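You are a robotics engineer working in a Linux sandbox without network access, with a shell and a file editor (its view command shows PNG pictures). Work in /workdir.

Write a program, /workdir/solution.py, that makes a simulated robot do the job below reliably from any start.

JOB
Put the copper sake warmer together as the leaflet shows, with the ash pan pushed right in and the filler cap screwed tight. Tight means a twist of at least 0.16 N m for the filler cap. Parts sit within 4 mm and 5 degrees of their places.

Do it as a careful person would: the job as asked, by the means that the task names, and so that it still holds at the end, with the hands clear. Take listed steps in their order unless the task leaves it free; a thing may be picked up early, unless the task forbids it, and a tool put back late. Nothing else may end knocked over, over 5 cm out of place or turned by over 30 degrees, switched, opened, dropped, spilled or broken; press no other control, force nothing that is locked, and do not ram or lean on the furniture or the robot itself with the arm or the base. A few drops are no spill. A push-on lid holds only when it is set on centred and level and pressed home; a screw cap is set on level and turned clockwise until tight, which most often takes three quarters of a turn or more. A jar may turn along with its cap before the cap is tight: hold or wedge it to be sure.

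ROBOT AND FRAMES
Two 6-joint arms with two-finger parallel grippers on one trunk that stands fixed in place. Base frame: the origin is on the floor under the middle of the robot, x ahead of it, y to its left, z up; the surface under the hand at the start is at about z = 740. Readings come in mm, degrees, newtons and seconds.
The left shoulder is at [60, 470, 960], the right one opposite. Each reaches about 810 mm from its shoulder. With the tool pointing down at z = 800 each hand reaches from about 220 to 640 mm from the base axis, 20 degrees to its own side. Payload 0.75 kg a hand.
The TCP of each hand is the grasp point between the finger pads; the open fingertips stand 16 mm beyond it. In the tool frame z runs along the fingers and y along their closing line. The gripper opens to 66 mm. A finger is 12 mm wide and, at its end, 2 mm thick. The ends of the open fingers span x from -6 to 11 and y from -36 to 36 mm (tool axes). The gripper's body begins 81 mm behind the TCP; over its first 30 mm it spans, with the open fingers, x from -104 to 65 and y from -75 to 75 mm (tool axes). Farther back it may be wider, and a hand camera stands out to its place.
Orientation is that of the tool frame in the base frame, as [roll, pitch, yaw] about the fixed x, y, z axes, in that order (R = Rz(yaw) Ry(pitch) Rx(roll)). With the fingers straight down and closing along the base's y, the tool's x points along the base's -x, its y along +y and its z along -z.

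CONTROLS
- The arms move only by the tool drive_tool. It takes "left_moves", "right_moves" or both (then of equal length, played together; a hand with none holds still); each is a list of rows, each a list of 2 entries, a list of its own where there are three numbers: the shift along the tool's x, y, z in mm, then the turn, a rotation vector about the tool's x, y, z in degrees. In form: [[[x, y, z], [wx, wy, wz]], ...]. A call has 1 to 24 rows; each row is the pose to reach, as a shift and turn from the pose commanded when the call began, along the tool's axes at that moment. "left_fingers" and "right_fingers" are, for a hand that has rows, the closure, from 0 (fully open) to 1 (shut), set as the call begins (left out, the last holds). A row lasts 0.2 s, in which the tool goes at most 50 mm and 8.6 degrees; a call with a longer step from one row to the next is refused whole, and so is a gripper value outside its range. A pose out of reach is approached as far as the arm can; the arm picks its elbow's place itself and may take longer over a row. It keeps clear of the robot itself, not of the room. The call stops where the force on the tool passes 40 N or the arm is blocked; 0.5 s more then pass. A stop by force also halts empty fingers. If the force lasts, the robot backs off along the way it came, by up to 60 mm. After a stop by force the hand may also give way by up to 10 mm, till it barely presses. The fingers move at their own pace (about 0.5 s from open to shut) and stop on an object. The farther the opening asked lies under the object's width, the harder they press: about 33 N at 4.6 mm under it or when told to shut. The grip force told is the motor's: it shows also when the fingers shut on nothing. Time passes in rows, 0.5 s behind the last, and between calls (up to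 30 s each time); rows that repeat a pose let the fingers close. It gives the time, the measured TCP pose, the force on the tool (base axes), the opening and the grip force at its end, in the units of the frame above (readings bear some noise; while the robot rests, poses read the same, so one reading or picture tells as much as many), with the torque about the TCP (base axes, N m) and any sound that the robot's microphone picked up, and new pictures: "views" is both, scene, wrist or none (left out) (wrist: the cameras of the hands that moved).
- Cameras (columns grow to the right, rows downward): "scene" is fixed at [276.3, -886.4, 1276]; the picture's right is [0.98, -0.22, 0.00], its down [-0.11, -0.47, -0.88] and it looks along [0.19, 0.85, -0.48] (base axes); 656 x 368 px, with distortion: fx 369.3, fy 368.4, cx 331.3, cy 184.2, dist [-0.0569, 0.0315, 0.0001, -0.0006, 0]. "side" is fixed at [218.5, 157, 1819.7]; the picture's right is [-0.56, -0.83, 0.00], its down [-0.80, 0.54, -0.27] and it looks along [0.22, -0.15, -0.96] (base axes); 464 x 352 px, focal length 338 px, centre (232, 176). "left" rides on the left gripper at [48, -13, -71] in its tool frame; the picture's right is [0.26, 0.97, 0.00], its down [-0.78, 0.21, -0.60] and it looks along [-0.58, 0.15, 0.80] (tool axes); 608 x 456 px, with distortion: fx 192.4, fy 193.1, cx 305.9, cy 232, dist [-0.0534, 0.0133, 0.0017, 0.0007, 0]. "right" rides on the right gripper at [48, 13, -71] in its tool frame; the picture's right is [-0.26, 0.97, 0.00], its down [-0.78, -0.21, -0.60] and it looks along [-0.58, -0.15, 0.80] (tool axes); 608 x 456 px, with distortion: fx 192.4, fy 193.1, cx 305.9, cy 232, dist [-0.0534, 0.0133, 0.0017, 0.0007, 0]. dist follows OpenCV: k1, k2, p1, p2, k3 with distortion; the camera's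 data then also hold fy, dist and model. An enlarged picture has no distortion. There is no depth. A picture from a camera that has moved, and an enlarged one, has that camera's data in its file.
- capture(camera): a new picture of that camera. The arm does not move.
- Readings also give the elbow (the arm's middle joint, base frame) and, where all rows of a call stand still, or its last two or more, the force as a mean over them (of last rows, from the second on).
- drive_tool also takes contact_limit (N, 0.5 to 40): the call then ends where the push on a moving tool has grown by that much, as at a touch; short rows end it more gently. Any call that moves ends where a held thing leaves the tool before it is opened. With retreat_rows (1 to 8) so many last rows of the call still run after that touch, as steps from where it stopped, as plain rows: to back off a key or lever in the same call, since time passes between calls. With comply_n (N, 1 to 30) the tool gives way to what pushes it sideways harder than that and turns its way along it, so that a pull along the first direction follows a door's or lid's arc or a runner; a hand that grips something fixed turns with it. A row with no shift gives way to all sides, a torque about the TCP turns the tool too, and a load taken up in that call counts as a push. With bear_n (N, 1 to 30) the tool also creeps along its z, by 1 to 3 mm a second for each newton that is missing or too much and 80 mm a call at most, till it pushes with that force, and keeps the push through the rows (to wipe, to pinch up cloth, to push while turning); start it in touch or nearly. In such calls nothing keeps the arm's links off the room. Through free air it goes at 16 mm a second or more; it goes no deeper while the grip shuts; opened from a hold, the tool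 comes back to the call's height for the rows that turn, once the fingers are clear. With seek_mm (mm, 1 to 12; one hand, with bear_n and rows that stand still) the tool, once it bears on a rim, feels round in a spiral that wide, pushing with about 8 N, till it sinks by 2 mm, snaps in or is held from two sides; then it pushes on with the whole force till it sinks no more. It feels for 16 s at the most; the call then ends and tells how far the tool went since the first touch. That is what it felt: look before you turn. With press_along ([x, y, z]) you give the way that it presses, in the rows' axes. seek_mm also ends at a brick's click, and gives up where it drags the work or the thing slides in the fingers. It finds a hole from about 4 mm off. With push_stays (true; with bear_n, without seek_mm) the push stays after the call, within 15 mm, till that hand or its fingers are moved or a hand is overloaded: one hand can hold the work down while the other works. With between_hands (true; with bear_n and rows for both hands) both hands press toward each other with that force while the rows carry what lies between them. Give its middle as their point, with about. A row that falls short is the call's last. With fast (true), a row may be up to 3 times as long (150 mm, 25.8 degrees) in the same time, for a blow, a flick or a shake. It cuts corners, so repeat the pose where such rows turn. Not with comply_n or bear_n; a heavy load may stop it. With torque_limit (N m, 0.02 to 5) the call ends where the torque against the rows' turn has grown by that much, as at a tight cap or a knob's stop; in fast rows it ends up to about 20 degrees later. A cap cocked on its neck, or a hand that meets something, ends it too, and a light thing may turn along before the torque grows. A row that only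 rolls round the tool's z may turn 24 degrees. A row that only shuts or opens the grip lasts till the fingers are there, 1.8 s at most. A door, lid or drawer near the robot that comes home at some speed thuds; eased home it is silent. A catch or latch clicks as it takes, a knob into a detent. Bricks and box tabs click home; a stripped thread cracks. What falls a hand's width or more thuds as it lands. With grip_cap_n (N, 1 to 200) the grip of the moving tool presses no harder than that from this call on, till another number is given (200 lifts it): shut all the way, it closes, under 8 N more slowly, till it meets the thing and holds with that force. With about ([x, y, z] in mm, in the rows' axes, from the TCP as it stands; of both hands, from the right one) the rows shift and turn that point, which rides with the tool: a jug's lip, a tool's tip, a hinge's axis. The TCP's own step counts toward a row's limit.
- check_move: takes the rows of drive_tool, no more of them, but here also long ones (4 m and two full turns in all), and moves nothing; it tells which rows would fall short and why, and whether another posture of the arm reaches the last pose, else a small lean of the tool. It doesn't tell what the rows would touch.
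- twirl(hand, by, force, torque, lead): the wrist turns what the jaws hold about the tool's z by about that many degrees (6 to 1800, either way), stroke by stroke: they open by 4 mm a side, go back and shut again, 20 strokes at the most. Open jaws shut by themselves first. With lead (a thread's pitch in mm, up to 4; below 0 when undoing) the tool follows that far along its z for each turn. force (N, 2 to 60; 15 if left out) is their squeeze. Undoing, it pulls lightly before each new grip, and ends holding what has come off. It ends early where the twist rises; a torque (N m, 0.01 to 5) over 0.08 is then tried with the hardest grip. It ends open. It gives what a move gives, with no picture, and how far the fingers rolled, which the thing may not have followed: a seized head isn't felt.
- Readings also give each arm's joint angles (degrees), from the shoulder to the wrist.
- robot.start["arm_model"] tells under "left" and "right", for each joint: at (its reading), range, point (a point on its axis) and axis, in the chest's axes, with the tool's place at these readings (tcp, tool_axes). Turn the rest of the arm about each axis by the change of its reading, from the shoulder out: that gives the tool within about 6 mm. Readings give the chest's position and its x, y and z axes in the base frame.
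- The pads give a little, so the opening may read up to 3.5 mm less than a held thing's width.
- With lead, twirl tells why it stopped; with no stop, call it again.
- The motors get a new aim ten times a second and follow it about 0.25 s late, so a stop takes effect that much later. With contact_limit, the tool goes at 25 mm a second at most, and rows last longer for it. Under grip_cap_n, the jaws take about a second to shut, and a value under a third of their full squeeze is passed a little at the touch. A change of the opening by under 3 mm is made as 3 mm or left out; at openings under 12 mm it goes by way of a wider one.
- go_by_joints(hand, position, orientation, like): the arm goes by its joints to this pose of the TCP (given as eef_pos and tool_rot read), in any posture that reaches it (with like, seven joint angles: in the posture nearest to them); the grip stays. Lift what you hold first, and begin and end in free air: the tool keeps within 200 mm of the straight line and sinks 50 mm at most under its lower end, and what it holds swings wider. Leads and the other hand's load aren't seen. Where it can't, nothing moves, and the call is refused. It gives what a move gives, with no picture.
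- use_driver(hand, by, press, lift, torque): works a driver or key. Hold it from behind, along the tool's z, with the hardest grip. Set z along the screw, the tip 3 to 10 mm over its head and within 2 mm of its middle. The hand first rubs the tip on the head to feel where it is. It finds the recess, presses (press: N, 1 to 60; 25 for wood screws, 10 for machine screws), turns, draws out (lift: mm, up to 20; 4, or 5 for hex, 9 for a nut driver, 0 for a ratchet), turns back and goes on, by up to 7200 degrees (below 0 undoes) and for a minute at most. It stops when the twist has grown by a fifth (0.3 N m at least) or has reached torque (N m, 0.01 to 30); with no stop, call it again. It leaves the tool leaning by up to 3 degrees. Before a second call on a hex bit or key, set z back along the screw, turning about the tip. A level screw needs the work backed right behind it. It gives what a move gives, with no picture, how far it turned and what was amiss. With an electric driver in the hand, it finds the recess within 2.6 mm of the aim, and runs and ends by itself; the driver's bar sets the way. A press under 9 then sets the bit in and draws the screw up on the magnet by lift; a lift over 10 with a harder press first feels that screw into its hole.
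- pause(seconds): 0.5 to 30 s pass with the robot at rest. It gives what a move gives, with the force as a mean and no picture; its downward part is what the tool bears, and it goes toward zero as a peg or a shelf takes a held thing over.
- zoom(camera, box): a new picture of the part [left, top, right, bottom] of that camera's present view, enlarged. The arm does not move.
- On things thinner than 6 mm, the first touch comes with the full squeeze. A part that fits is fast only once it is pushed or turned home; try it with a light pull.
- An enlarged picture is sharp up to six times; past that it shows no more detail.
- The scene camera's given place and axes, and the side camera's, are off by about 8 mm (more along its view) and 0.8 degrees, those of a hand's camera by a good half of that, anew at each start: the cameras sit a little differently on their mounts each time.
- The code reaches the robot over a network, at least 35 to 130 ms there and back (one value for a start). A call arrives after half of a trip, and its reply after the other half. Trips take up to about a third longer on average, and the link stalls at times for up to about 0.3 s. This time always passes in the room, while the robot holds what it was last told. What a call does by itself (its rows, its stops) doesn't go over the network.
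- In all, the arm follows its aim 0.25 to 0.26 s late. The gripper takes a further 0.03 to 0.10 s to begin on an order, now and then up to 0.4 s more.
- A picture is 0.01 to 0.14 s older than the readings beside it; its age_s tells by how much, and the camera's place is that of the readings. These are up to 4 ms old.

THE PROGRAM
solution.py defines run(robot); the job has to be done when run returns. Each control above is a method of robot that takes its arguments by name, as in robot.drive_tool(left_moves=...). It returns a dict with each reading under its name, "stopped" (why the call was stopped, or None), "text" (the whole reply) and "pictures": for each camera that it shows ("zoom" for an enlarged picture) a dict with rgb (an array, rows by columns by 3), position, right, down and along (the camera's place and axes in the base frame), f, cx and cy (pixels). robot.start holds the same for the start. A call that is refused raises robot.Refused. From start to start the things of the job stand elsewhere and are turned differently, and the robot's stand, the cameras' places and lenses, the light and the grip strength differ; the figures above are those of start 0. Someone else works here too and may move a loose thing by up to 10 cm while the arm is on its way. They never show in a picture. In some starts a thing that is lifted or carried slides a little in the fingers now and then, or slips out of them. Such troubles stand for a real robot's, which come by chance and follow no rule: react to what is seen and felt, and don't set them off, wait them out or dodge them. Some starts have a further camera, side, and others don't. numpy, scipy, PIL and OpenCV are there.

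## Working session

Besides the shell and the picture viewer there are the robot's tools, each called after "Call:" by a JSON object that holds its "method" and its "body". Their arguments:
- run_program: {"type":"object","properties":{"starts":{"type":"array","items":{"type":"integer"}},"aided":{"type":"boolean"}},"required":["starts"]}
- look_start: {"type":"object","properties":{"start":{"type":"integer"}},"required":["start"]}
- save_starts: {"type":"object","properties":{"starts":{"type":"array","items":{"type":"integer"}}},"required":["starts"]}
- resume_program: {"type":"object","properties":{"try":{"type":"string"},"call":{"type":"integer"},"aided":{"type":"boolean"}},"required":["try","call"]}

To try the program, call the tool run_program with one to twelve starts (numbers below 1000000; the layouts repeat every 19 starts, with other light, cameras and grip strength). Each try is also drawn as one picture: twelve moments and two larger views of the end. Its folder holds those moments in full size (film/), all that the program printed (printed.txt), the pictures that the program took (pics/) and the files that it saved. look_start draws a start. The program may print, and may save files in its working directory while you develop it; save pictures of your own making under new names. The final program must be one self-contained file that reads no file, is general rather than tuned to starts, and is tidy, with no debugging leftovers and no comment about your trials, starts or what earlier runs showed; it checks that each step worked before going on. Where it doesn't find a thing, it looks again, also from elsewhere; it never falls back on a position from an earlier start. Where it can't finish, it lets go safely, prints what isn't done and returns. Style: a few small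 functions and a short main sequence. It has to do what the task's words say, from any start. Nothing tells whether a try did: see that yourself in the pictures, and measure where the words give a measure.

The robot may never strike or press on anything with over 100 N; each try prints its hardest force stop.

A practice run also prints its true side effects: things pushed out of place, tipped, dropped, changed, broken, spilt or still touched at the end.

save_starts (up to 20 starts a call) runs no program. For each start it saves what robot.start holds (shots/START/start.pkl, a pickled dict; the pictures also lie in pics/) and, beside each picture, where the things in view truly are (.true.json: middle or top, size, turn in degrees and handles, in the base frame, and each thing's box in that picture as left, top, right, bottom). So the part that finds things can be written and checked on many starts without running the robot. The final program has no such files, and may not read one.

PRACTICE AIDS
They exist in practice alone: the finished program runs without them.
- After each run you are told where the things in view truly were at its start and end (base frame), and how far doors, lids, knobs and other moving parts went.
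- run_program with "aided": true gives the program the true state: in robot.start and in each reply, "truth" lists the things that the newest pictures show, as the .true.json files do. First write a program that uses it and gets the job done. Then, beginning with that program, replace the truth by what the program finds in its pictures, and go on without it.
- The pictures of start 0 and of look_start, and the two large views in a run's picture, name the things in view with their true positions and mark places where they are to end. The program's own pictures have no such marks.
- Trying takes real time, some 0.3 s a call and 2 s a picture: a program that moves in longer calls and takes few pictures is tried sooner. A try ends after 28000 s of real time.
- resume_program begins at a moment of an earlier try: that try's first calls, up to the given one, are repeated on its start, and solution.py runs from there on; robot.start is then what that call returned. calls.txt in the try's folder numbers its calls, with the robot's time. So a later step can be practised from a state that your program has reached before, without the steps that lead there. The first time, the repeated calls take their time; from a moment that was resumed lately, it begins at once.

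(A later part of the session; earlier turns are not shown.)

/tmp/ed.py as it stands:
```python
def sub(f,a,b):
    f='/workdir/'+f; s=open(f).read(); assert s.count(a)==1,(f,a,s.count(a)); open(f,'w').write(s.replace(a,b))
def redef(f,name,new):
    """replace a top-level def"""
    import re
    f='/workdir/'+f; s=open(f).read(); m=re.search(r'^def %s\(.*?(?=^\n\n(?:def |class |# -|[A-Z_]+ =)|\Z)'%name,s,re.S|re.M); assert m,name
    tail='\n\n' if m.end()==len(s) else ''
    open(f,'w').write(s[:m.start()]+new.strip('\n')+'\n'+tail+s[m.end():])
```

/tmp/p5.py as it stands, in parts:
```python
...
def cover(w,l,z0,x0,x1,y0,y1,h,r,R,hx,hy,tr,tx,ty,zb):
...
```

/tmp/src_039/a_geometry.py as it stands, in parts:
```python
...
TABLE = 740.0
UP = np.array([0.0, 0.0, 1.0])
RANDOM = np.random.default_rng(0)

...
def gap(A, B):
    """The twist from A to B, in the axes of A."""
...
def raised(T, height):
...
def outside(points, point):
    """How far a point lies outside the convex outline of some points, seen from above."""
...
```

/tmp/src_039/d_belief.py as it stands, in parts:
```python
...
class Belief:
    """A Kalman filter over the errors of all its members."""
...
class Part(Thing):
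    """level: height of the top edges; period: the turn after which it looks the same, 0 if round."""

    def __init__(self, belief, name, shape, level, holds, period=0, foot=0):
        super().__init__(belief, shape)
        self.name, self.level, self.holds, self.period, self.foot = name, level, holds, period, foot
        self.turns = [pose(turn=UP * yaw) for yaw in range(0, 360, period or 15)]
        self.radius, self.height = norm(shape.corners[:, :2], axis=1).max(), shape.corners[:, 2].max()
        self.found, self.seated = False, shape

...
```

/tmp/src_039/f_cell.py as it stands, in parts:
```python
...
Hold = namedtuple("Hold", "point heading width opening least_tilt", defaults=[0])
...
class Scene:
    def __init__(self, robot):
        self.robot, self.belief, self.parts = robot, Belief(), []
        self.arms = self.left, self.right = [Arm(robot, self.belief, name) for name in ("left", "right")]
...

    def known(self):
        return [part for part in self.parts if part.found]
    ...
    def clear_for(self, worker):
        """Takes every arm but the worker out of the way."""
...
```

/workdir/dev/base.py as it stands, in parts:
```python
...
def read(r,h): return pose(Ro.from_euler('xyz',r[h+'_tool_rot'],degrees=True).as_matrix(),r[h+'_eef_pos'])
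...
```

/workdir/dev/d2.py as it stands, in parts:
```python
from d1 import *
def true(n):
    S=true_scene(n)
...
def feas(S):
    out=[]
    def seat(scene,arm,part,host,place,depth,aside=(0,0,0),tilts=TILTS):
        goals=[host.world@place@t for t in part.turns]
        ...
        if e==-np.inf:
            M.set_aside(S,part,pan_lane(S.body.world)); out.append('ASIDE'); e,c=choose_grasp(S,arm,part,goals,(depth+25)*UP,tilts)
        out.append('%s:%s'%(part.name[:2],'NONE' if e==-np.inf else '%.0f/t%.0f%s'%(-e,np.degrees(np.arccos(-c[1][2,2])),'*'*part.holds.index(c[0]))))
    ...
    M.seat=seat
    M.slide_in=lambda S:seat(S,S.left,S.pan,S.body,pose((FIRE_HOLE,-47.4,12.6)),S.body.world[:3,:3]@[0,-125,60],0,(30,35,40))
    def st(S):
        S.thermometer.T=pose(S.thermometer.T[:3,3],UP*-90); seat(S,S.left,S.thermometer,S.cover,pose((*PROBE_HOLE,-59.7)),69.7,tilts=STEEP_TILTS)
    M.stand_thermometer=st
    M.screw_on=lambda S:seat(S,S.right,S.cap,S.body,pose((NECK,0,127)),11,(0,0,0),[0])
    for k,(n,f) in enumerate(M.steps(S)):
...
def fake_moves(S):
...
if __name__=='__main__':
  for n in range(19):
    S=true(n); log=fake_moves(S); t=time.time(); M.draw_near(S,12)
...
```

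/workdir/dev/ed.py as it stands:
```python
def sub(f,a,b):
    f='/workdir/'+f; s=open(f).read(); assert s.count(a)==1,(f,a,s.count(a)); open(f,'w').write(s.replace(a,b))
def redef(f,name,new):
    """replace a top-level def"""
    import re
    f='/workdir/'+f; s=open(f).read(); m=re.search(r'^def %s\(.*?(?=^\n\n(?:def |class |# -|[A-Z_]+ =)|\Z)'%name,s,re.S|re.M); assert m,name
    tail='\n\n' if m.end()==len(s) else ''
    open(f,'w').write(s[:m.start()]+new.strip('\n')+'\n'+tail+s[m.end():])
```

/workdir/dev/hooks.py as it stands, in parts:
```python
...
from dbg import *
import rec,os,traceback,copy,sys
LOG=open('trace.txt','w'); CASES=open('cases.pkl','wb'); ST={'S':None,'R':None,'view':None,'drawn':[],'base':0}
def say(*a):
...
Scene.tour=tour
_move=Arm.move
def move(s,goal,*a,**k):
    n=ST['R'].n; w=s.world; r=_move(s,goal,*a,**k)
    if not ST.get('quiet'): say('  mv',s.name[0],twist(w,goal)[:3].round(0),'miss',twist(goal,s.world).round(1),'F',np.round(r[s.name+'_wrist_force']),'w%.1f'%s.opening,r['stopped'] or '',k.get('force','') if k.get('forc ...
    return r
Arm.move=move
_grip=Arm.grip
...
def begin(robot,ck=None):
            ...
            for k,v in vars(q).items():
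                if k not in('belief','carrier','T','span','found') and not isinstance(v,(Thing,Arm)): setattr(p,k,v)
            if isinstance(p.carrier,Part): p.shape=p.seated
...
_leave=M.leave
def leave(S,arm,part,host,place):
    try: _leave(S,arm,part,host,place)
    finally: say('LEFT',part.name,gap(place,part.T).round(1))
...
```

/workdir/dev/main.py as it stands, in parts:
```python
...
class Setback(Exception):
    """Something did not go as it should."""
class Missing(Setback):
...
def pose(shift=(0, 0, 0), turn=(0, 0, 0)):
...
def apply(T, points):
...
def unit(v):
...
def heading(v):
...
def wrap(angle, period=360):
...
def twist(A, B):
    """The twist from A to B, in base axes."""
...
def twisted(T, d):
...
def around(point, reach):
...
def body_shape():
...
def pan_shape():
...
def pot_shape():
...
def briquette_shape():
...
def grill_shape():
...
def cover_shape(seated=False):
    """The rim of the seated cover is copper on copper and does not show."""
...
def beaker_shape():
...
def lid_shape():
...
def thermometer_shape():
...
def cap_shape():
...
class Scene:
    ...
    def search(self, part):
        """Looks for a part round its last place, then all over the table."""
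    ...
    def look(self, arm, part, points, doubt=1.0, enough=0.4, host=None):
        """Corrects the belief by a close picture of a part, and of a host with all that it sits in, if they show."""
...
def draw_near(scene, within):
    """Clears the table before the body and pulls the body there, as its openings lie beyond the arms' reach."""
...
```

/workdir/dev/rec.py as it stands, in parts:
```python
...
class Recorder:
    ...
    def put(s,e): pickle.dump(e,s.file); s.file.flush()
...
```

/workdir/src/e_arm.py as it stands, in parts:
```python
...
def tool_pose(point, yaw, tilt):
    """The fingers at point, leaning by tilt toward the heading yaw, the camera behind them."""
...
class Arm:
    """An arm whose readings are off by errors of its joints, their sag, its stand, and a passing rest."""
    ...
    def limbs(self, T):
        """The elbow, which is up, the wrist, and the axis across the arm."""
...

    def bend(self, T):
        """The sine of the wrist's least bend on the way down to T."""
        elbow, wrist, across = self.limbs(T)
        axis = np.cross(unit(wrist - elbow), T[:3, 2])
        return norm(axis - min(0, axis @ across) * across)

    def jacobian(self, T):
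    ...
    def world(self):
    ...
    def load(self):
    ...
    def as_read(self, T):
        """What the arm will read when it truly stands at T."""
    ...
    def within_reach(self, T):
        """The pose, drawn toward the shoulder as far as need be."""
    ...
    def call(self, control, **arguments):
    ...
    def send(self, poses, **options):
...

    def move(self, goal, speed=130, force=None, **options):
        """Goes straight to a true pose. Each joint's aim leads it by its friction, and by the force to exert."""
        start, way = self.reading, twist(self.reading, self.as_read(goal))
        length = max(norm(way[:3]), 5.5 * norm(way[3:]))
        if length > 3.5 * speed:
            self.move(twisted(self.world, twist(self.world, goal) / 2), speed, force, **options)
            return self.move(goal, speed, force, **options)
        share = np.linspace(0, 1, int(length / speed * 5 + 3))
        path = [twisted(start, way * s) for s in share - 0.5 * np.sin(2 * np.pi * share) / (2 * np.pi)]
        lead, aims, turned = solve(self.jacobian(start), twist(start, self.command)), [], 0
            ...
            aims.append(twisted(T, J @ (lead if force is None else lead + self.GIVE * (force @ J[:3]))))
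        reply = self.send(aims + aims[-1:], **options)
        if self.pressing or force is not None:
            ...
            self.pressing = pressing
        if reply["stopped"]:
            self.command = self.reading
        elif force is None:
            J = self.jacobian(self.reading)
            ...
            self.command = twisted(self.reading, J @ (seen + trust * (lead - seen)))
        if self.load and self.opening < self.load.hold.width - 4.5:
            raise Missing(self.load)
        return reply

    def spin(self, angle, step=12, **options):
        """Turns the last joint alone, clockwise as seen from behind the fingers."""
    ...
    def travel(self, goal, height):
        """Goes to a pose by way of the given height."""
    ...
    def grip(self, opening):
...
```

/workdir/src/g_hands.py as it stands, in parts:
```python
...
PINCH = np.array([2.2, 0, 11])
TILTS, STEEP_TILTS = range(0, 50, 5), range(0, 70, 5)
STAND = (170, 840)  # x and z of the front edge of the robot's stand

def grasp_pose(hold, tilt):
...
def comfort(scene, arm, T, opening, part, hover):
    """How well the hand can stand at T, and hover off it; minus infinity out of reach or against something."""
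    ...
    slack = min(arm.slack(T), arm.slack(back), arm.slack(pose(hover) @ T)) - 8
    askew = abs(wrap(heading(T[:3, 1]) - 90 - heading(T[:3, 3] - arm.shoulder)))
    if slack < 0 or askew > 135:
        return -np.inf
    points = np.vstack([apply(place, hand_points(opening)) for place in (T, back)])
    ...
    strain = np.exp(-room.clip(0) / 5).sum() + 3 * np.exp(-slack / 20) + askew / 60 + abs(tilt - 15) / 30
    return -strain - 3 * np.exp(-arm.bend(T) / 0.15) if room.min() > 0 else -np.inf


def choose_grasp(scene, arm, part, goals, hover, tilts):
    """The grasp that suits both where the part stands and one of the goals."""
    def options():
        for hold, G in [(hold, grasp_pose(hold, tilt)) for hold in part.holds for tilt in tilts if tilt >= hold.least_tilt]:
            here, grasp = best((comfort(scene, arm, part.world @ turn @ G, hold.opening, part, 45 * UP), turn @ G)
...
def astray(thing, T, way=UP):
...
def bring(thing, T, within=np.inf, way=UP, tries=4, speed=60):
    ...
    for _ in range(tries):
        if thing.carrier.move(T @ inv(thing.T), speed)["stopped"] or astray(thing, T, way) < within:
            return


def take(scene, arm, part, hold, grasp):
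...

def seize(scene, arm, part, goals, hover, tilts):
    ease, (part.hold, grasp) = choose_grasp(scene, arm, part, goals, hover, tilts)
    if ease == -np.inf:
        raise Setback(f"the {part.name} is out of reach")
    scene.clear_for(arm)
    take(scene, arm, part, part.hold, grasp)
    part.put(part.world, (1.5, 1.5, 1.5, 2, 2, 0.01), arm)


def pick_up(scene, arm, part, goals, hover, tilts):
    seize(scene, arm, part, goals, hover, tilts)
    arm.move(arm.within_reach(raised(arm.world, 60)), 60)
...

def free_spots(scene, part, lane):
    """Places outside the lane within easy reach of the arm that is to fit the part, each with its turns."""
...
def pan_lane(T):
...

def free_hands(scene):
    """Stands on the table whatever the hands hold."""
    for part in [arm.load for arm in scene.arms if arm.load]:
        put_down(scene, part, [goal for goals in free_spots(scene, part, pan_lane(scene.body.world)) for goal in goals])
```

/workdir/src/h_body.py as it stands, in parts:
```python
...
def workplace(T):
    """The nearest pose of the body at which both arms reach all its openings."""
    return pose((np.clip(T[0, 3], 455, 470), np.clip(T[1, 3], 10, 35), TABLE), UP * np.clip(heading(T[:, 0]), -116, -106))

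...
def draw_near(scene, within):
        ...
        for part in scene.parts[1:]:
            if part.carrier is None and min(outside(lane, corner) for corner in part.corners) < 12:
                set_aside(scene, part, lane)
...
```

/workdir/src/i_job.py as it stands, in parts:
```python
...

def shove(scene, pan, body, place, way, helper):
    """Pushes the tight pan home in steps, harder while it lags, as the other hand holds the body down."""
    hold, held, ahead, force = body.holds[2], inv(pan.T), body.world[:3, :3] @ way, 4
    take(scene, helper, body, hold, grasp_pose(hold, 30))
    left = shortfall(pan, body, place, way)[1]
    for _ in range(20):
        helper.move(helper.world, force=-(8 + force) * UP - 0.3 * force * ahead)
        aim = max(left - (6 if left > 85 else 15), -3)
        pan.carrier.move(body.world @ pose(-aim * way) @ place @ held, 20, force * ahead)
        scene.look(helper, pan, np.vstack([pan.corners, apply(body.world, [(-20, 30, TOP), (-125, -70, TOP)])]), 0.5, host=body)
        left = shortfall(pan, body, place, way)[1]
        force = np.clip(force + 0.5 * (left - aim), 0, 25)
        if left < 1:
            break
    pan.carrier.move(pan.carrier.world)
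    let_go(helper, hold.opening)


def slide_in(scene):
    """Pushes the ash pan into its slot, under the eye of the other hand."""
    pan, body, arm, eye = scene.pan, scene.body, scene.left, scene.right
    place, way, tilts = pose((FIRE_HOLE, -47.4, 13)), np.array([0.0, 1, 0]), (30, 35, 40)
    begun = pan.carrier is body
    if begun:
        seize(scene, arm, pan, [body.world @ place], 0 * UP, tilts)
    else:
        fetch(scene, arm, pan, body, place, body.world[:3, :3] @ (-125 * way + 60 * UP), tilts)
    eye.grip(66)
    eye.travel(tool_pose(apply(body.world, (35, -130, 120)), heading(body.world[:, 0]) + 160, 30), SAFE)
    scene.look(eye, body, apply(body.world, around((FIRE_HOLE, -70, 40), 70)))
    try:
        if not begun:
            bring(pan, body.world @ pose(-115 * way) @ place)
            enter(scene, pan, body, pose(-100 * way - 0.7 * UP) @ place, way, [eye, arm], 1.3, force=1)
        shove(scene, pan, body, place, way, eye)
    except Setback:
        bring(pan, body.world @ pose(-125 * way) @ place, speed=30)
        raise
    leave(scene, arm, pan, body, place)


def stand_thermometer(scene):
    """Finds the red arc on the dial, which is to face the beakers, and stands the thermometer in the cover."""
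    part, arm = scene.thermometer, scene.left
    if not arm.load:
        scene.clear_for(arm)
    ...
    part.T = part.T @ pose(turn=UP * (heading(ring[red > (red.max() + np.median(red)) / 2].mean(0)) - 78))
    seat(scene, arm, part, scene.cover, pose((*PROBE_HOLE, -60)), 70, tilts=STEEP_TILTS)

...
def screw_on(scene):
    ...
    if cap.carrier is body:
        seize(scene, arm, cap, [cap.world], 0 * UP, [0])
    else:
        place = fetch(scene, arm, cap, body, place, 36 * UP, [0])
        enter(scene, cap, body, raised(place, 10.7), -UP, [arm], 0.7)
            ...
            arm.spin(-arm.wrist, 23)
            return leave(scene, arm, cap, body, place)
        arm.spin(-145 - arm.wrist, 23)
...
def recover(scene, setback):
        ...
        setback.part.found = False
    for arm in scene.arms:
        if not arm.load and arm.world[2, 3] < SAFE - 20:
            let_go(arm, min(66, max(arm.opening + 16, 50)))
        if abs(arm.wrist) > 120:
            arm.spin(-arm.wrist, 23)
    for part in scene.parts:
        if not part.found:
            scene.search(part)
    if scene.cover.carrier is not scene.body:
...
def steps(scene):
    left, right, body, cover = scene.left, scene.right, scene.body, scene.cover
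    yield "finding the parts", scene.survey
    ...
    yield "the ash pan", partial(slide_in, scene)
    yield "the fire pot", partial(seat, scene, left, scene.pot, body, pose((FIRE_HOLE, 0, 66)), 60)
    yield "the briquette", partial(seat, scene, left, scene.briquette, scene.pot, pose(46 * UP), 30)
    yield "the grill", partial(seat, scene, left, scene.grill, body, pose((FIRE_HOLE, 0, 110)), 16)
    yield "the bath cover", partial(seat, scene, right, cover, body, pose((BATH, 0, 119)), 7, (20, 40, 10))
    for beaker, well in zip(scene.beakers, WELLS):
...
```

```bash
cd /workdir/dev; cat > _e.py <<'E'
from ed import *
sub('src/e_arm.py','''    def bend(self, T):
        """The sine of the wrist's least bend on the way down to T."""
        elbow, wrist, across = self.limbs(T)
        axis = np.cross(unit(wrist - elbow), T[:3, 2])
        return norm(axis - min(0, axis @ across) * across)
''','''    def posture(self, T):
        """The sine of the wrist's least bend on the way down to T, and the last joint's angle there."""
        elbow, wrist, across = self.limbs(T)
        axis = np.cross(unit(wrist - elbow), T[:3, 2])
        return norm(axis - min(0, axis @ across) * across), np.degrees(np.arccos(unit(axis) @ T[:3, 1]))
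''')
sub('src/g_hands.py','''    askew = abs(wrap(heading(T[:3, 1]) - 90 - heading(T[:3, 3] - arm.shoulder)))
    if slack < 0 or askew > 135:
''','''    bend, askew = arm.posture(T)
    if slack < 0 or bend < 0.17 or askew > 150:
''')
sub('src/g_hands.py','np.exp(-arm.bend(T) / 0.15)','np.exp(-bend / 0.15)')
sub('src/g_hands.py',"STAND = (170, 840)  # x and z of the front edge of the robot's stand","STAND = (186, 855)  # x and z of the front edge of the robot's stand, with a margin")
sub('src/e_arm.py','''    def move(self, goal, speed=130, force=None, **options):
        """Goes straight to a true pose. Each joint's aim leads it by its friction, and by the force to exert."""
        start, way = self.reading, twist(self.reading, self.as_read(goal))
        length = max(norm(way[:3]), 5.5 * norm(way[3:]))
        if length > 3.5 * speed:
            self.move(twisted(self.world, twist(self.world, goal) / 2), speed, force, **options)
            return self.move(goal, speed, force, **options)
        share = np.linspace(0, 1, int(length / speed * 5 + 3))
''','''    def move(self, goal, speed=130, force=None):
        """Goes straight to a true pose. Without a force to exert, it has to get there."""
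        start, way = self.world, twist(self.world, goal)
        legs = int(max(norm(way[:3]), 5.5 * norm(way[3:])) / (3.3 * speed)) + 1
        for leg in range(legs):
            aim = twisted(start, way * (leg + 1) / legs)
            stopped = self.glide(aim, speed, force)
            if self.load and self.opening < self.load.hold.width - 4.5:
                raise Missing(self.load)
            if force is None and (stopped or norm(twist(self.world, aim)[:3]) > 30):
                raise Setback(f"the {self.name} arm does not get through")

    def glide(self, goal, speed, force):
        """One call's way. Each joint's aim leads it by its friction, and by the force to exert."""
        start, way = self.reading, twist(self.reading, self.as_read(goal))
        share = np.linspace(0, 1, min(21, int(max(norm(way[:3]), 5.5 * norm(way[3:])) / speed * 5 + 3)))
''')
sub('src/e_arm.py','reply = self.send(aims + aims[-1:], **options)','stopped = self.send(aims + aims[-1:])["stopped"]')
sub('src/e_arm.py','''        if reply["stopped"]:
            self.command = self.reading
        elif''','''        if stopped:
            self.command = self.reading
        elif''')
sub('src/e_arm.py','''        if self.load and self.opening < self.load.hold.width - 4.5:
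            raise Missing(self.load)
        return reply

    def spin''','''        return stopped

    def unwind(self):
        """Takes a wrist that has turned over back to its usual posture, high over the table."""
        T = tool_pose((*self.reading[:2, 3], 1030), heading(self.reading[:3, 3] - self.shoulder), 10)
        orientation = Rotation.from_matrix(T[:3, :3]).as_euler("xyz", degrees=True).tolist()
        self.call("go_by_joints", hand=self.name, position=self.within_reach(T)[:3, 3].tolist(), orientation=orientation,
                  like=self.robot.start[self.name + "_joint angles"])
        self.command = self.reading

    def spin''')
sub('src/g_hands.py','''        if thing.carrier.move(T @ inv(thing.T), speed)["stopped"] or astray(thing, T, way) < within:
            return
''','''        thing.carrier.move(T @ inv(thing.T), speed)
        if astray(thing, T, way) < within:
            return
''')
sub('src/i_job.py','''    for arm in scene.arms:
        if not arm.load and arm.world[2, 3] < SAFE - 20:
            let_go(arm, min(66, max(arm.opening + 16, 50)))
        if abs(arm.wrist) > 120:
            arm.spin(-arm.wrist, 23)
''','''    for arm in scene.arms:
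        if abs(arm.roll) > 160:
            arm.unwind()
        if not arm.load and arm.world[2, 3] < SAFE - 20:
            let_go(arm, min(66, max(arm.opening + 16, 50)))
        if not arm.load and abs(arm.wrist) > 120:
            arm.spin(-arm.wrist, 23)
''')
redef('src/i_job.py','shove','''
def shove(scene, pan, body, place, way, helper):
    """Pushes the tight pan home in steps, harder while it lags, as the other hand holds the body down."""
    hold, held, ahead, force = body.holds[2], inv(pan.T), body.world[:3, :3] @ way, 6
    take(scene, helper, body, hold, grasp_pose(hold, 30))
    left = shortfall(pan, body, place, way)[1]
    for _ in range(20):
        aim = max(left - (6 if left > 88 or left < 12 else min(15, left - 5)), -1.5)
        helper.move(helper.world, force=-min(8 + force, 24) * UP - 0.3 * force * ahead)
        pan.carrier.move(body.world @ pose(-aim * way) @ place @ held, 20, force * ahead)
        scene.look(helper, pan, np.vstack([pan.corners, apply(body.world, [(-20, 30, TOP), (-125, -70, TOP)])]), 0.5, host=body)
        left = shortfall(pan, body, place, way)[1]
        force = np.clip(force + 0.6 * (left - aim), 0, 25)
        if left < 0.5 or (left < 2 and force == 25):
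            return
    raise Setback("the ash pan sticks")
''')
redef('src/i_job.py','slide_in','''
def slide_in(scene):
    """Sets the ash pan into its slot under the eye of the other hand, and pushes it home."""
    pan, body, arm, helper = scene.pan, scene.body, scene.left, scene.right
    place, way, tilts = pose((FIRE_HOLE, -47.4, 12.6)), np.array([0.0, 1, 0]), (25, 30, 35)
    if pan.carrier is body:
        seize(scene, arm, pan, [body.world @ place], 0 * UP, tilts)
    else:
        fetch(scene, arm, pan, body, place, body.world[:3, :3] @ (-125 * way + 60 * UP), tilts)
    try:
        if shortfall(pan, body, place, way)[1] > 100:
            helper.grip(66)
            helper.travel(tool_pose(apply(body.world, (35, -130, 120)), heading(body.world[:, 0]) + 160, 30), SAFE)
            scene.look(helper, body, apply(body.world, around((FIRE_HOLE, -70, 40), 70)))
            bring(pan, body.world @ pose(-115 * way) @ place)
            enter(scene, pan, body, pose(-100 * way - 0.4 * UP) @ place, way, [helper, arm], 1.3, force=1.5)
        shove(scene, pan, body, place, way, helper)
    except Setback as setback:
        if shortfall(pan, body, place, way)[1] > 88:
            bring(pan, body.world @ pose(-125 * way) @ place, speed=30)
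            raise
        pan.put(pan.world, (1, 5, 1, 1, 1, 1), body)
        raise Setback(setback) from None
    arm.move(arm.world)
    let_go(helper, 30)
    leave(scene, arm, pan, body, place)
''')
sub('dev/hooks.py','''_move=Arm.move
def move(s,goal,*a,**k):
    n=ST['R'].n; w=s.world; r=_move(s,goal,*a,**k)
    if not ST.get('quiet'): say('  mv',s.name[0],twist(w,goal)[:3].round(0),'miss',twist(goal,s.world).round(1),'F',np.round(r[s.name+'_wrist_force']),'w%.1f'%s.opening,r['stopped'] or '',k.get('force','') if k.get('force') is not None else '')
    return r
Arm.move=move''','''_glide=Arm.glide
def glide(s,goal,speed,force):
    w=s.world; x=_glide(s,goal,speed,force); r=ST['R'].last; m=re.search(r'\\(row \\d+: ([^;(]*)',r['text'])
    if not ST.get('quiet') or m or x: say('  mv',s.name[0],twist(w,goal)[:3].round(0),'miss',twist(goal,s.world).round(1),'F',np.round(r[s.name+'_wrist_force']),'w%.1f'%s.opening,'' if force is None else 'f%.0f'%norm(force),'STOP '+x[-90:] if x else '','SHORT '+m.group(1) if m else '')
    return x
Arm.glide=glide''')
sub('dev/hooks.py','import rec,os,','import re,rec,os,')
sub('dev/d2.py','(30,35,40)','(25,30,35)')
E
python3 _e.py; time python3 d2.py
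```

```text
0 (460,14,-108) las5,lgr15,rbe10,rbe15,rfi15,R3,las5 ASIDE as:NONE fi:4/t15 br:3/t15 gr:1/t15* ba:5/t15 be:4/t30 be:2/t20 be:5/t25 be:2/t15 th:7/t30******** fi:6/t0
1 (473,30,-120) las5,rbe10,rfi15,R1,las5 ASIDE as:NONE fi:4/t20 br:3/t15 gr:7/t35* ba:5/t15 be:4/t35 be:2/t20 be:5/t30 be:2/t15 th:6/t25******** fi:5/t0
2 (462,32,-115) las5,rbe10,rbe10,lbr15,rfi15,R3,las5,lgr50 ASIDE as:NONE fi:4/t15 br:4/t15 ASIDE gr:2/t15* ba:5/t15 be:4/t30 be:2/t20 be:5/t30 be:2/t15 th:6/t25******** fi:6/t0
3 (456,10,-106) las5,lbe15,rbe15,rfi30,L0,rbe10,R1,L0,las5,lgr50 ASIDE as:NONE fi:4/t15 br:3/t15 ASIDE gr:2/t15* ba:4/t15 be:4/t30 be:2/t20 be:4/t25 be:2/t15 th:8/t35******** fi:5/t0
4 (458,16,-106) las5,rbe15,rfi10,R2,las5,lgr50 ASIDE as:NONE fi:4/t15 br:3/t15 ASIDE gr:2/t15* ba:5/t15 be:4/t30 be:2/t20 be:4/t20 be:2/t15 th:7/t30******** fi:6/t0
5 (466,21,-116) las5,rbe15,rbe15,rbe10,lfi15,R1,las5 ASIDE as:NONE fi:4/t20 br:3/t20 gr:5/t20* ba:4/t15 be:4/t30 be:2/t20 be:5/t25 be:2/t15 th:6/t25******** fi:6/t0
6 (459,35,-112) las5,rbe10,lbr10,rfi15,R3,las5 ASIDE as:NONE fi:4/t15 br:3/t15 gr:5/t35* ba:5/t20 be:4/t30 be:2/t20 be:5/t30 be:2/t15 th:6/t25******** fi:6/t0
7 (465,30,-101) las5,rbe10,rbe15,rfi30,L4,L0,las0,lgr50 ASIDE as:NONE fi:4/t15 br:3/t15 ASIDE gr:1/t15* ba:5/t20 be:4/t35 be:2/t25 be:5/t30 be:2/t15 th:8/t30******* fi:6/t0
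8 (446,11,-118) las15,lgr50,rfi15,R2 as:8/t25 fi:5/t20 br:3/t15 gr:1/t15* ba:4/t15 be:3/t25 be:1/t15 be:3/t20 be:1/t15 th:6/t25******* fi:13/t0
9 (459,14,-106) las10,rbe10,rbe15,rfi20,R3,las10,lgr50 ASIDE as:NONE fi:4/t15 br:3/t15 ASIDE gr:2/t15* ba:5/t15 be:5/t30 be:2/t20 be:4/t25 be:2/t15 th:7/t35******** fi:6/t0
10 (447,39,-100) las10,lbe15,rbe15,rfi20,L5,las5 ASIDE as:NONE fi:4/t15 br:3/t15 gr:4/t15* ba:5/t20 be:6/t40 be:2/t20 be:5/t30 be:2/t15 th:7/t30******** fi:5/t0
11 (458,6,-115) las10,rbe15,rbe15,rfi15,R3,las5,lgr50 ASIDE as:NONE fi:4/t20 br:4/t20 ASIDE gr:2/t15* ba:4/t15 be:3/t30 be:1/t15 be:4/t20 be:2/t15 th:6/t30******** fi:5/t0
12 (470,39,-106) las5,rbe15,rfi10,R3,las5,lgr50 ASIDE as:NONE fi:4/t15 br:3/t15 ASIDE gr:1/t15* ba:5/t20 be:5/t35 be:2/t25 be:5/t35 be:2/t15 th:7/t30******** fi:5/t0
13 (455,30,-105) las5,rbe15,rbe10,rfi35,L5,las0,lgr50 ASIDE as:NONE fi:4/t15 br:3/t15 ASIDE gr:1/t15* ba:5/t15 be:4/t30 be:3/t35 be:5/t30 be:3/t15 th:7/t30******** fi:5/t0
14 (454,13,-110) las5,rbe10,rbe15,rfi15,R3,las5 ASIDE as:NONE fi:4/t15 br:3/t15 gr:8/t40* ba:4/t15 be:4/t30 be:3/t30 be:4/t25 be:2/t15 th:7/t30******** fi:6/t0
15 (460,29,-116) las5,rbe15,rfi10,R3,las5,lgr50 ASIDE as:NONE fi:4/t15 br:3/t15 ASIDE gr:2/t15* ba:5/t15 be:5/t40 be:2/t20 be:5/t25 be:2/t15 th:6/t25******** fi:6/t0
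16 (471,7,-117) las5,rbe15,rbe10,rfi15,R1,las5,lgr50 ASIDE as:NONE fi:5/t20 br:3/t20 ASIDE gr:2/t15* ba:4/t15 be:4/t30 be:2/t25 be:4/t20 be:2/t15 th:6/t30******** fi:6/t0
17 (455,13,-111) las5,rbe10,rbe15,rfi15,R3,las5,lgr50 ASIDE as:NONE fi:4/t15 br:3/t15 ASIDE gr:2/t15* ba:4/t15 be:4/t30 be:2/t15 be:4/t25 be:2/t15 th:7/t30******** fi:7/t0
18 (456,16,-106) las5,rbe10,rbe10,rfi15,R3,las5 ASIDE as:NONE fi:4/t15 br:3/t15 gr:8/t35* ba:5/t15 be:4/t30 be:2/t20 be:4/t25 be:2/t15 th:7/t30******** fi:6/t0
real	1m48.999s
user	1m48.109s
sys	0m0.079s
```

```bash
cd /workdir/dev; cat > _e.py <<'E'
from ed import *
sub('src/h_body.py','''np.clip(T[0, 3], 455, 470), np.clip(T[1, 3], 10, 35), TABLE), UP * np.clip(heading(T[:, 0]), -116, -106))''','''np.clip(T[0, 3], 462, 475), np.clip(T[1, 3], 3, 28), TABLE), UP * np.clip(heading(T[:, 0]), -118, -108))''')
sub('src/d_belief.py','''    """level: height of the top edges; period: the turn after which it looks the same, 0 if round."""

    def __init__(self, belief, name, shape, level, holds, period=0, foot=0):
        super().__init__(belief, shape)
        self.name, self.level, self.holds, self.period, self.foot = name, level, holds, period, foot
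''','''    """A part, which the given arm is to fit with its fingers at one of the tilts.

    level: height of the top edges; period: the turn after which it looks the same, 0 if round;
    foot: how high it stands over the table.
    """

    def __init__(self, name, arm, shape, level, holds, period=0, foot=0, tilts=TILTS):
        super().__init__(arm.belief, shape)
        self.name, self.arm, self.holds, self.tilts = name, arm, holds, tilts
        self.level, self.period, self.foot = level, period, foot
''')
sub('src/d_belief.py','self.found, self.seated = False, shape','self.found, self.seated, self.hold, self.origin = False, shape, None, None')
sub('src/g_hands.py','TILTS, STEEP_TILTS = range(0, 50, 5), range(0, 70, 5)\n','')
sub('src/a_geometry.py','RANDOM = ','TILTS, STEEP_TILTS = range(0, 50, 5), range(0, 70, 5)\nRANDOM = ')
s=open('/workdir/src/f_cell.py').read()
a=s.index('        self.robot, self.belief, self.parts'); b=s.index('    def known')
s=s[:a]+'''        self.robot, self.belief = robot, Belief()
        self.arms = self.left, self.right = left, right = [Arm(robot, self.belief, name) for name in ("left", "right")]
        walls = [Hold((-113, 6, 113), 90, 26, 46), Hold((121, -15, 110), 90, 8.6, 30)]
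        walls += [Hold((x, -66, 110), way, 8, 30) for x, way in ((2, 180), (40, 180), (20, 0), (60, 0))]
        frame = [Hold((0, y, 60), 90, 54, 66) for y in (0, -30)]
        legs = [Hold((-22, 50.1 * side, 31), -way * side, 5.5, 24, 50) for side in (-1, 1) for way in (-15, 15, 45, 75)]
        dial = [Hold((0, 0, 80), way, 36, 50) for way in range(0, 360, 10)]
        self.body = Part("body", right, body_shape(), TOP, walls, 360)
        self.cover = Part("bath cover", right, cover_shape(), 10, [Hold((-15, -28.8, 21), 180, 13.4, 34)], 360)
        self.pan = Part("ash pan", left, pan_shape(), 26, [Hold((0, -38, 13), 90, 16, 34)], 360, tilts=(20, 25, 30))
        self.grill = Part("grill", left, grill_shape(), 64, frame + legs, 180)
        self.pot = Part("fire pot", left, pot_shape(), 76, [Hold((0, 0, 70), 0, 56, 66)])
        self.beakers = [Part("beaker", right, beaker_shape(), 116, [Hold((0, 0, 103), 0, 48, 62)]) for _ in range(2)]
        self.lids = [Part("beaker lid", right, lid_shape(), 12, [Hold((0, 0, 23), 0, 14, 34)]) for _ in range(2)]
        self.briquette = Part("briquette", left, briquette_shape(), 46, [Hold((0, 0, 42), 0, 44, 60)])
        self.thermometer = Part("thermometer", left, thermometer_shape(), 83, dial, foot=3.5, tilts=STEEP_TILTS)
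        self.cap = Part("filler cap", right, cap_shape(), 18, [Hold((-2.2, 0, 11), 0, 32, 50)], tilts=[0])
        self.cover.seated, self.thermometer.turns = cover_shape(seated=True), [pose()]
        self.parts = [member for member in self.belief.members if isinstance(member, Part)]

'''+s[b:]
open('/workdir/src/f_cell.py','w').write(s)
redef('src/g_hands.py','seize','''
def seize(scene, arm, part, goals, hover, tilts):
    ease, (part.hold, grasp) = choose_grasp(scene, arm, part, goals, hover, tilts)
    if ease == -np.inf:
        raise Setback(f"the {part.name} is out of reach")
    scene.clear_for(arm)
    take(scene, arm, part, part.hold, grasp)
    if part.carrier is None:
        part.origin = part.world
    part.put(part.world, (1.5, 1.5, 1.5, 2, 2, 0.01), arm)
''')
redef('src/g_hands.py','free_spots','''
def handy(scene, part, T):
    """Whether the arm that is to fit the part can well take it at T."""
    return any(comfort(scene, part.arm, T @ turn @ G, hold.opening, part, 45 * UP) > -8
               for hold, G in grasps(part, part.tilts) for turn in part.turns)


def free_spots(scene, part, lane):
    """Places outside the lane within easy reach of the arm that is to fit the part, each with its turns."""
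    others = [lane] + [other.corners for other in scene.known() if other is not part]
    free = [(x, y, TABLE) for x in range(280, 600, 20) for y in range(-560, 561, 20)
            if 340 < norm((x, y) - part.arm.shoulder[:2]) < 520
            and min(outside(points, (x, y)) for points in others) > part.radius + 30]
    for spot in sorted(free, key=lambda spot: norm(spot - part.world[:3, 3]))[:60:4]:
        goals = [pose(spot, UP * yaw) for yaw in range(0, 360, 15)]
        goals = [goal for goal in goals if not part.period or handy(scene, part, goal)]
        if goals:
            yield goals
''')
sub('src/g_hands.py','''def choose_grasp(''','''def grasps(part, tilts):
    return [(hold, grasp_pose(hold, tilt)) for hold in part.holds for tilt in tilts if tilt >= hold.least_tilt]


def choose_grasp(''')
sub('src/g_hands.py','[(hold, grasp_pose(hold, tilt)) for hold in part.holds for tilt in tilts if tilt >= hold.least_tilt]:','grasps(part, tilts):')
redef('src/g_hands.py','fetch','''
def fetch(scene, part, host, place, hover):
    """Brings a part to hover off its place in the host, by way of a nearer spot if no grasp suits both ends."""
    goals = [host.world @ place @ turn for turn in part.turns]
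    if part.carrier is not part.arm:
        free_hands(scene)
        if choose_grasp(scene, part.arm, part, goals, hover, part.tilts)[0] == -np.inf and not part.foot:
            set_aside(scene, part, pan_lane(scene.body.world))
        pick_up(scene, part.arm, part, goals, hover, part.tilts)
    return inv(host.world) @ carry(scene, part, [host.world @ place @ turn for turn in part.turns], hover)
''')
redef('src/g_hands.py','free_hands','''
def free_hands(scene):
    """Stands whatever the hands hold back where it was taken from."""
    for part in [arm.load for arm in scene.arms if arm.load]:
        put_down(scene, part, [part.origin])
''')
redef('src/i_job.py','leave','''
def leave(scene, part, host, place):
    """Lets go of a part and sees that it sits at its place."""
    part.put(host.world @ place, (1, 1, 4, 1, 1, 0.01), host)
    part.shape = part.seated
    let_go(part.arm, part.hold.opening)
    scene.look(part.arm, part, np.vstack([around(point, 25) for point in part.corners]), 0.3, host=host)
    miss = gap(place, part.T)
    if norm(miss[:3]) > 3.5 or norm(miss[3:]) > 4:
        raise Setback(f"the {part.name} does not sit in its place")
''')
redef('src/i_job.py','seat','''
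def seat(scene, part, host, place, depth, aside=(0, 0, 0)):
    """Lowers a part by depth into its place in the host. A part that hides its host is first held aside."""
    place = fetch(scene, part, host, place, host.world[:3, :3] @ (aside + (depth + 25) * UP))
    scene.look(part.arm, part, np.vstack([part.corners, host.corners]), host=host)
    enter(scene, part, host, raised(place, depth), -UP, [part.arm], 0.9)
    push(part, host.world @ raised(place, -2), -UP, 30)
    leave(scene, part, host, place)
''')
sub('src/i_job.py','''    place, way, tilts = pose((FIRE_HOLE, -47.4, 12.6)), np.array([0.0, 1, 0]), (25, 30, 35)''','''    place, way = pose((FIRE_HOLE, -47.4, 12.6)), np.array([0.0, 1, 0])''')
sub('src/i_job.py','[body.world @ place], 0 * UP, tilts)','[body.world @ place], 0 * UP, pan.tilts)')
sub('src/i_job.py','fetch(scene, arm, pan, body, place, body.world[:3, :3] @ (-125 * way + 60 * UP), tilts)','fetch(scene, pan, body, place, body.world[:3, :3] @ (-120 * way + 60 * UP))')
sub('src/i_job.py','pose(-115 * way) @ place)','pose(-112 * way) @ place)')
sub('src/i_job.py','pose(-125 * way) @ place, speed=30)','pose(-115 * way) @ place, speed=30)')
sub('src/i_job.py','leave(scene, arm, pan, body, place)','leave(scene, pan, body, place)')
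sub('src/i_job.py','seat(scene, arm, part, scene.cover, pose((*PROBE_HOLE, -60)), 70, tilts=STEEP_TILTS)','seat(scene, part, scene.cover, pose((*PROBE_HOLE, -60)), 70)')
sub('src/i_job.py','[cap.world], 0 * UP, [0])','[cap.world], 0 * UP, cap.tilts)')
sub('src/i_job.py','fetch(scene, arm, cap, body, place, 36 * UP, [0])','fetch(scene, cap, body, place, 36 * UP)')
sub('src/i_job.py','leave(scene, arm, cap, body, place)','leave(scene, cap, body, place)')
s=open('/workdir/src/i_job.py').read()
s=s.replace('partial(seat, scene, left, ','partial(seat, scene, ').replace('partial(seat, scene, right, ','partial(seat, scene, ').replace('left, right, body, cover = scene.left, scene.right, scene.body, scene.cover','body, cover = scene.body, scene.cover')
open('/workdir/src/i_job.py','w').write(s)
sub('dev/hooks.py','''def leave(S,arm,part,host,place):
    try: _leave(S,arm,part,host,place)''','''def leave(S,part,host,place):
    try: _leave(S,part,host,place)''')
sub('dev/hooks.py',"if k not in('belief','carrier','T','span','found') and not isinstance(v,(Thing,Arm)): setattr(p,k,v)","if k not in('belief','carrier','T','span','found','hold','origin') and not isinstance(v,(Thing,Arm)): setattr(p,k,v)\n            p.arm=getattr(S,q.arm.name); p.origin=getattr(p,'origin',None)")
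s=open('d2.py').read()
s=s.replace("def seat(scene,arm,part,host,place,depth,aside=(0,0,0),tilts=TILTS):","def seat(scene,part,host,place,depth,aside=(0,0,0)):\n        arm,tilts=part.arm,part.tilts").replace("seat(S,S.left,","seat(S,").replace("seat(S,S.right,","seat(S,").replace(",0,(25,30,35))",")").replace(",tilts=STEEP_TILTS)",")").replace(",(0,0,0),[0])",")").replace("(depth+25)*UP,tilts)","(depth+25)*UP if np.isscalar(depth) else depth,tilts)")
open('d2.py','w').write(s)
E
python3 _e.py; time python3 d2.py
```

```text
0 (464,11,-107) las5,lgr15,rbe10,rbe15,rfi15,R3 as:9/t20 fi:4/t20 br:3/t15 gr:1/t15* ba:5/t15 be:4/t30 be:2/t20 be:5/t25 be:2/t15 th:7/t35******** fi:6/t0
1 (473,25,-119) las5,rbe10,rfi15,R1 as:9/t20 fi:4/t20 br:3/t15 gr:7/t35* ba:4/t15 be:4/t30 be:2/t20 be:5/t30 be:2/t15 th:6/t25******** fi:5/t0Traceback (most recent call last):
  File "/workdir/dev/d2.py", line 39, in <module>
    f=feas(S); print(n,'(%d,%d,%d)'%(*S.body.T[:2,3],heading(S.body.T[:,0])),','.join(log),' '.join(x for x in f.split() if 1))
  File "/workdir/dev/d2.py", line 23, in feas
    if k: f()
          ~^^
  File "/workdir/dev/d2.py", line 17, in <lambda>
    M.slide_in=lambda S:seat(S,S.pan,S.body,pose((FIRE_HOLE,-47.4,12.6)),S.body.world[:3,:3]@[0,-125,60])
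                        ~~~~^^^^^^^^^^^^^^^^^^^^^^^^^^^^^^^^^^^^^^^^^^^^^^^^^^^^^^^^^^^^^^^^^^^^^^^^^^^^^
  File "/workdir/dev/d2.py", line 13, in seat
    M.set_aside(S,part,pan_lane(S.body.world)); out.append('ASIDE'); e,c=choose_grasp(S,arm,part,goals,(depth+25)*UP if np.isscalar(depth) else depth,tilts)
    ~~~~~~~~~~~^^^^^^^^^^^^^^^^^^^^^^^^^^^^^^^
  File "/workdir/dev/main.py", line 1058, in set_aside
    raise Setback(f"there is no room for the {part.name}")
main.Setback: there is no room for the ash pan

real	0m19.433s
user	0m19.268s
sys	0m0.092s
```

```bash
cd /workdir/dev; cat > /tmp/a6.py <<'E'
import sys; sys.path.insert(0,'/workdir/dev')
from d2 import *
S=true(2); log=fake_moves(S); M.draw_near(S,12); print(S.body.T[:2,3],heading(S.body.T[:,0]),S.pan.T[:2,3],heading(S.pan.T[:,0]))
A=S.left; P=S.pan
for B in (S.body.T,pose((462,3,740),UP*-118),pose((475,28,740),UP*-118),pose((462,3,740),UP*-108),pose((470,15,740),UP*-102)):
  S.body.T=B
  for h,G in grasps(P,(15,20,25,30)):
    o=[]
    for d in (0,-50,-112):
        T=B@pose((FIRE_HOLE,-47.4+d,12.6))@G; o+=[np.round(A.posture(T),2),round(comfort(S,A,T,34,P,UP*0),1)]
    print(*o,np.round(A.posture(P.T@G),2),round(comfort(S,A,P.T@G,34,P,UP*45),1))
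E
python3 /tmp/a6.py
```

```text
[465.89   5.4 ] -109.83848522417051 [530. 188.] -90.0
[ 0.61 38.18] -7.1 [ 0.54 44.74] -1.0 [ 0.47 55.07] -1.2 [ 0.63 46.69] -inf
[ 0.52 45.8 ] -4.6 [ 0.46 54.95] -1.4 [ 0.4  69.03] -1.8 [ 0.56 54.99] -inf
[ 0.44 57.05] -3.9 [ 0.39 69.72] -1.9 [ 0.36 87.64] -2.9 [ 0.49 66.3 ] -inf
[ 0.38 73.38] -3.9 [ 0.36 89.47] -2.4 [  0.37 108.58] -inf [ 0.44 81.03] -inf
[ 0.59 25.16] -6.9 [ 0.51 30.05] -0.8 [ 0.41 38.52] -1.1 [ 0.63 46.69] -inf
[ 0.49 30.9 ] -4.3 [ 0.4  38.52] -1.2 [ 0.31 52.42] -1.7 [ 0.56 54.99] -inf
[ 0.38 40.46] -3.7 [ 0.3  53.39] -1.8 [ 0.25 76.78] -2.5 [ 0.49 66.3 ] -inf
[ 0.28 57.72] -3.8 [ 0.24 79.71] -2.6 [  0.24 110.09] -3.5 [ 0.44 81.03] -inf
[ 0.57 21.09] -6.9 [ 0.48 25.43] -0.7 [ 0.38 33.24] -2.4 [ 0.63 46.69] -inf
[ 0.46 26.3 ] -4.3 [ 0.37 33.4 ] -1.1 [ 0.28 47.37] -3.6 [ 0.56 54.99] -inf
[ 0.34 35.46] -3.6 [ 0.26 48.73] -1.8 [ 0.2  75.88] -inf [ 0.49 66.3 ] -inf
[ 0.24 53.86] -3.9 [ 0.19 80.08] -2.9 [  0.21 116.98] -inf [ 0.44 81.03] -inf
[ 0.62 41.87] -7.2 [ 0.55 48.78] -1.1 [ 0.48 59.34] -1.4 [ 0.63 46.69] -inf
[ 0.54 49.87] -4.6 [ 0.48 59.18] -1.4 [ 0.43 72.93] -2.3 [ 0.56 54.99] -inf
[ 0.46 61.26] -3.9 [ 0.42 73.53] -1.9 [ 0.4  90.11] -4.6 [ 0.49 66.3 ] -inf
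[ 0.4  76.97] -3.9 [ 0.39 91.72] -2.4 [  0.4  108.81] -inf [ 0.44 81.03] -inf
[ 0.63 49.47] -7.3 [ 0.57 56.9 ] -1.2 [ 0.52 67.65] -1.8 [ 0.63 46.69] -inf
[ 0.56 58.04] -4.7 [ 0.51 67.41] -1.5 [ 0.48 80.28] -3.5 [ 0.56 54.99] -inf
[ 0.5  69.42] -4.0 [ 0.47 80.72] -2.0 [ 0.46 94.91] -inf [ 0.49 66.3 ] -inf
[ 0.46 83.76] -3.9 [ 0.45 96.18] -2.4 [  0.47 110.03] -inf [ 0.44 81.03] -inf
```

```bash
cd /workdir/dev; cat > _e.py <<'E'
from ed import *
sub('src/h_body.py','''min(outside(lane, corner) for corner in part.corners) < 12:''','''min(outside(lane, corner) for corner in part.corners) < (45 if part.period else 15):''')
E
python3 _e.py; time python3 d2.py
```

```text
0 (464,11,-107) las5,lgr15,rbe10,rbe15,rfi15,R3 as:9/t20 fi:4/t20 br:3/t15 gr:1/t15* ba:5/t15 be:4/t30 be:2/t20 be:5/t25 be:2/t15 th:7/t35******** fi:6/t0
1 (473,25,-119) las5,rbe10,rfi15,R1 as:9/t20 fi:4/t20 br:3/t15 gr:7/t35* ba:4/t15 be:4/t30 be:2/t20 be:5/t30 be:2/t15 th:6/t25******** fi:5/t0
2 (465,5,-109) las5,rbe10,rbe10,lbr10,rfi15,R3,lgr50 as:9/t20 fi:4/t20 br:4/t15 ASIDE gr:2/t15* ba:5/t15 be:4/t30 be:2/t20 be:5/t25 be:2/t15 th:7/t35******** fi:6/t0
3 (463,3,-108) las0,lgr50,lbe15,rbe15,rfi30,L0,rba15,R1,rbe10,rbe15,L0 as:10/t25 fi:4/t20 br:3/t15 gr:2/t15* ba:3/t15 be:4/t30 be:2/t20 be:5/t25 be:2/t15 th:8/t35******** fi:5/t0
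4 (465,-1,-116) las5,rbe15,rbe15,rfi10,R3,lgr50 as:9/t20 fi:5/t20 br:4/t20 ASIDE gr:3/t15* ba:5/t15 be:3/t25 be:1/t15 be:4/t20 be:2/t15 th:7/t30******** fi:7/t0
5 (467,16,-115) las5,lgr15,rbe15,rbe10,rbe10,rfi20,R1 as:9/t20 fi:4/t20 br:3/t20 gr:1/t15* ba:4/t15 be:4/t30 be:2/t20 be:4/t25 be:3/t15 th:7/t30******** fi:5/t0
6 (475,29,-110) las5,rbe10,lbr10,rfi15,R3 as:9/t20 fi:4/t20 br:3/t15 gr:5/t35* ba:5/t20 be:5/t35 be:2/t20 be:5/t30 be:3/t15 th:6/t30******** fi:6/t0
7 (468,7,-120) las5,rbe10,rbe15,rfi30,R1,L0,lgr50 as:9/t25 fi:5/t20 br:4/t20 ASIDE gr:2/t15* ba:4/t15 be:4/t30 be:1/t15 be:4/t20 be:2/t15 th:6/t30******** fi:5/t0
8 (469,19,-120) las15,lgr50,lfi15,rfi15,R2 as:7/t20 fi:5/t20 br:3/t20 gr:2/t15* ba:4/t15 be:4/t30 be:2/t20 be:5/t25 be:2/t15 th:6/t30******* fi:7/t0Traceback (most recent call last):
  File "/workdir/dev/d2.py", line 38, in <module>
    S=true(n); log=fake_moves(S); t=time.time(); M.draw_near(S,12)
                                                 ~~~~~~~~~~~^^^^^^
  File "/workdir/dev/main.py", line 1143, in draw_near
    set_aside(scene, part, lane)
    ~~~~~~~~~^^^^^^^^^^^^^^^^^^^
  File "/workdir/dev/main.py", line 1058, in set_aside
    raise Setback(f"there is no room for the {part.name}")
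main.Setback: there is no room for the grill

real	1m6.926s
user	1m6.419s
sys	0m0.084s
```

```bash
cd /workdir/dev; cat > _e.py <<'E'
from ed import *
sub('src/h_body.py','''            if part.carrier is None and min(outside(lane, corner) for corner in part.corners) < (45 if part.period else 15):''','''            room = 45 if part in (scene.pan, scene.cover) else 15
            if part.carrier is None and min(outside(lane, corner) for corner in part.corners) < room:''')
sub('dev/d2.py','for n in range(19):','for n in map(int,sys.argv[1:] or range(19)):')
sub('dev/d2.py','from d1 import *','from d1 import *\nimport sys')
E
python3 _e.py; (python3 d2.py 9 10 11 12 13 > /tmp/o1 2>&1 &  python3 d2.py 14 15 16 17 18 > /tmp/o2 2>&1; wait; cat /tmp/o1 /tmp/o2)
```

```text
Traceback (most recent call last):
  File "/workdir/dev/d2.py", line 39, in <module>
    S=true(n); log=fake_moves(S); t=time.time(); M.draw_near(S,12)
                                                 ~~~~~~~~~~~^^^^^^
  File "/workdir/dev/main.py", line 1144, in draw_near
    set_aside(scene, part, lane)
    ~~~~~~~~~^^^^^^^^^^^^^^^^^^^
  File "/workdir/dev/main.py", line 1058, in set_aside
    raise Setback(f"there is no room for the {part.name}")
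main.Setback: there is no room for the grill
14 (475,28,-111) las5,rbe10,rbe15,rfi15,R3 as:9/t25 fi:4/t20 br:3/t15 gr:8/t40* ba:5/t20 be:5/t30 be:3/t30 be:5/t30 be:2/t15 th:6/t30******** fi:6/t0
15 (465,26,-115) las5,rbe15,rfi10,R3,lgr50 as:9/t25 fi:4/t20 br:3/t15 ASIDE gr:2/t15* ba:5/t15 be:5/t40 be:2/t20 be:5/t25 be:2/t15 th:6/t25******** fi:5/t0
16 (471,2,-116) las5,rbe15,rbe10,rfi15,R1,lgr50 as:9/t25 fi:5/t20 br:3/t20 ASIDE gr:2/t15* ba:4/t15 be:4/t30 be:2/t25 be:4/t20 be:2/t15 th:7/t30******** fi:7/t0
17 (475,28,-111) las5,rbe10,rbe15,rfi15,R3,lgr50 as:9/t20 fi:4/t20 br:3/t15 ASIDE gr:2/t15* ba:5/t20 be:5/t35 be:2/t20 be:5/t30 be:2/t15 th:6/t30******** fi:6/t0
18 (474,33,-107) las5,rbe10,rbe10,rfi15,R3 as:10/t25 fi:4/t15 br:4/t15 gr:8/t35* ba:5/t20 be:5/t35 be:2/t25 be:5/t30 be:3/t15 th:7/t30******** fi:5/t0
```

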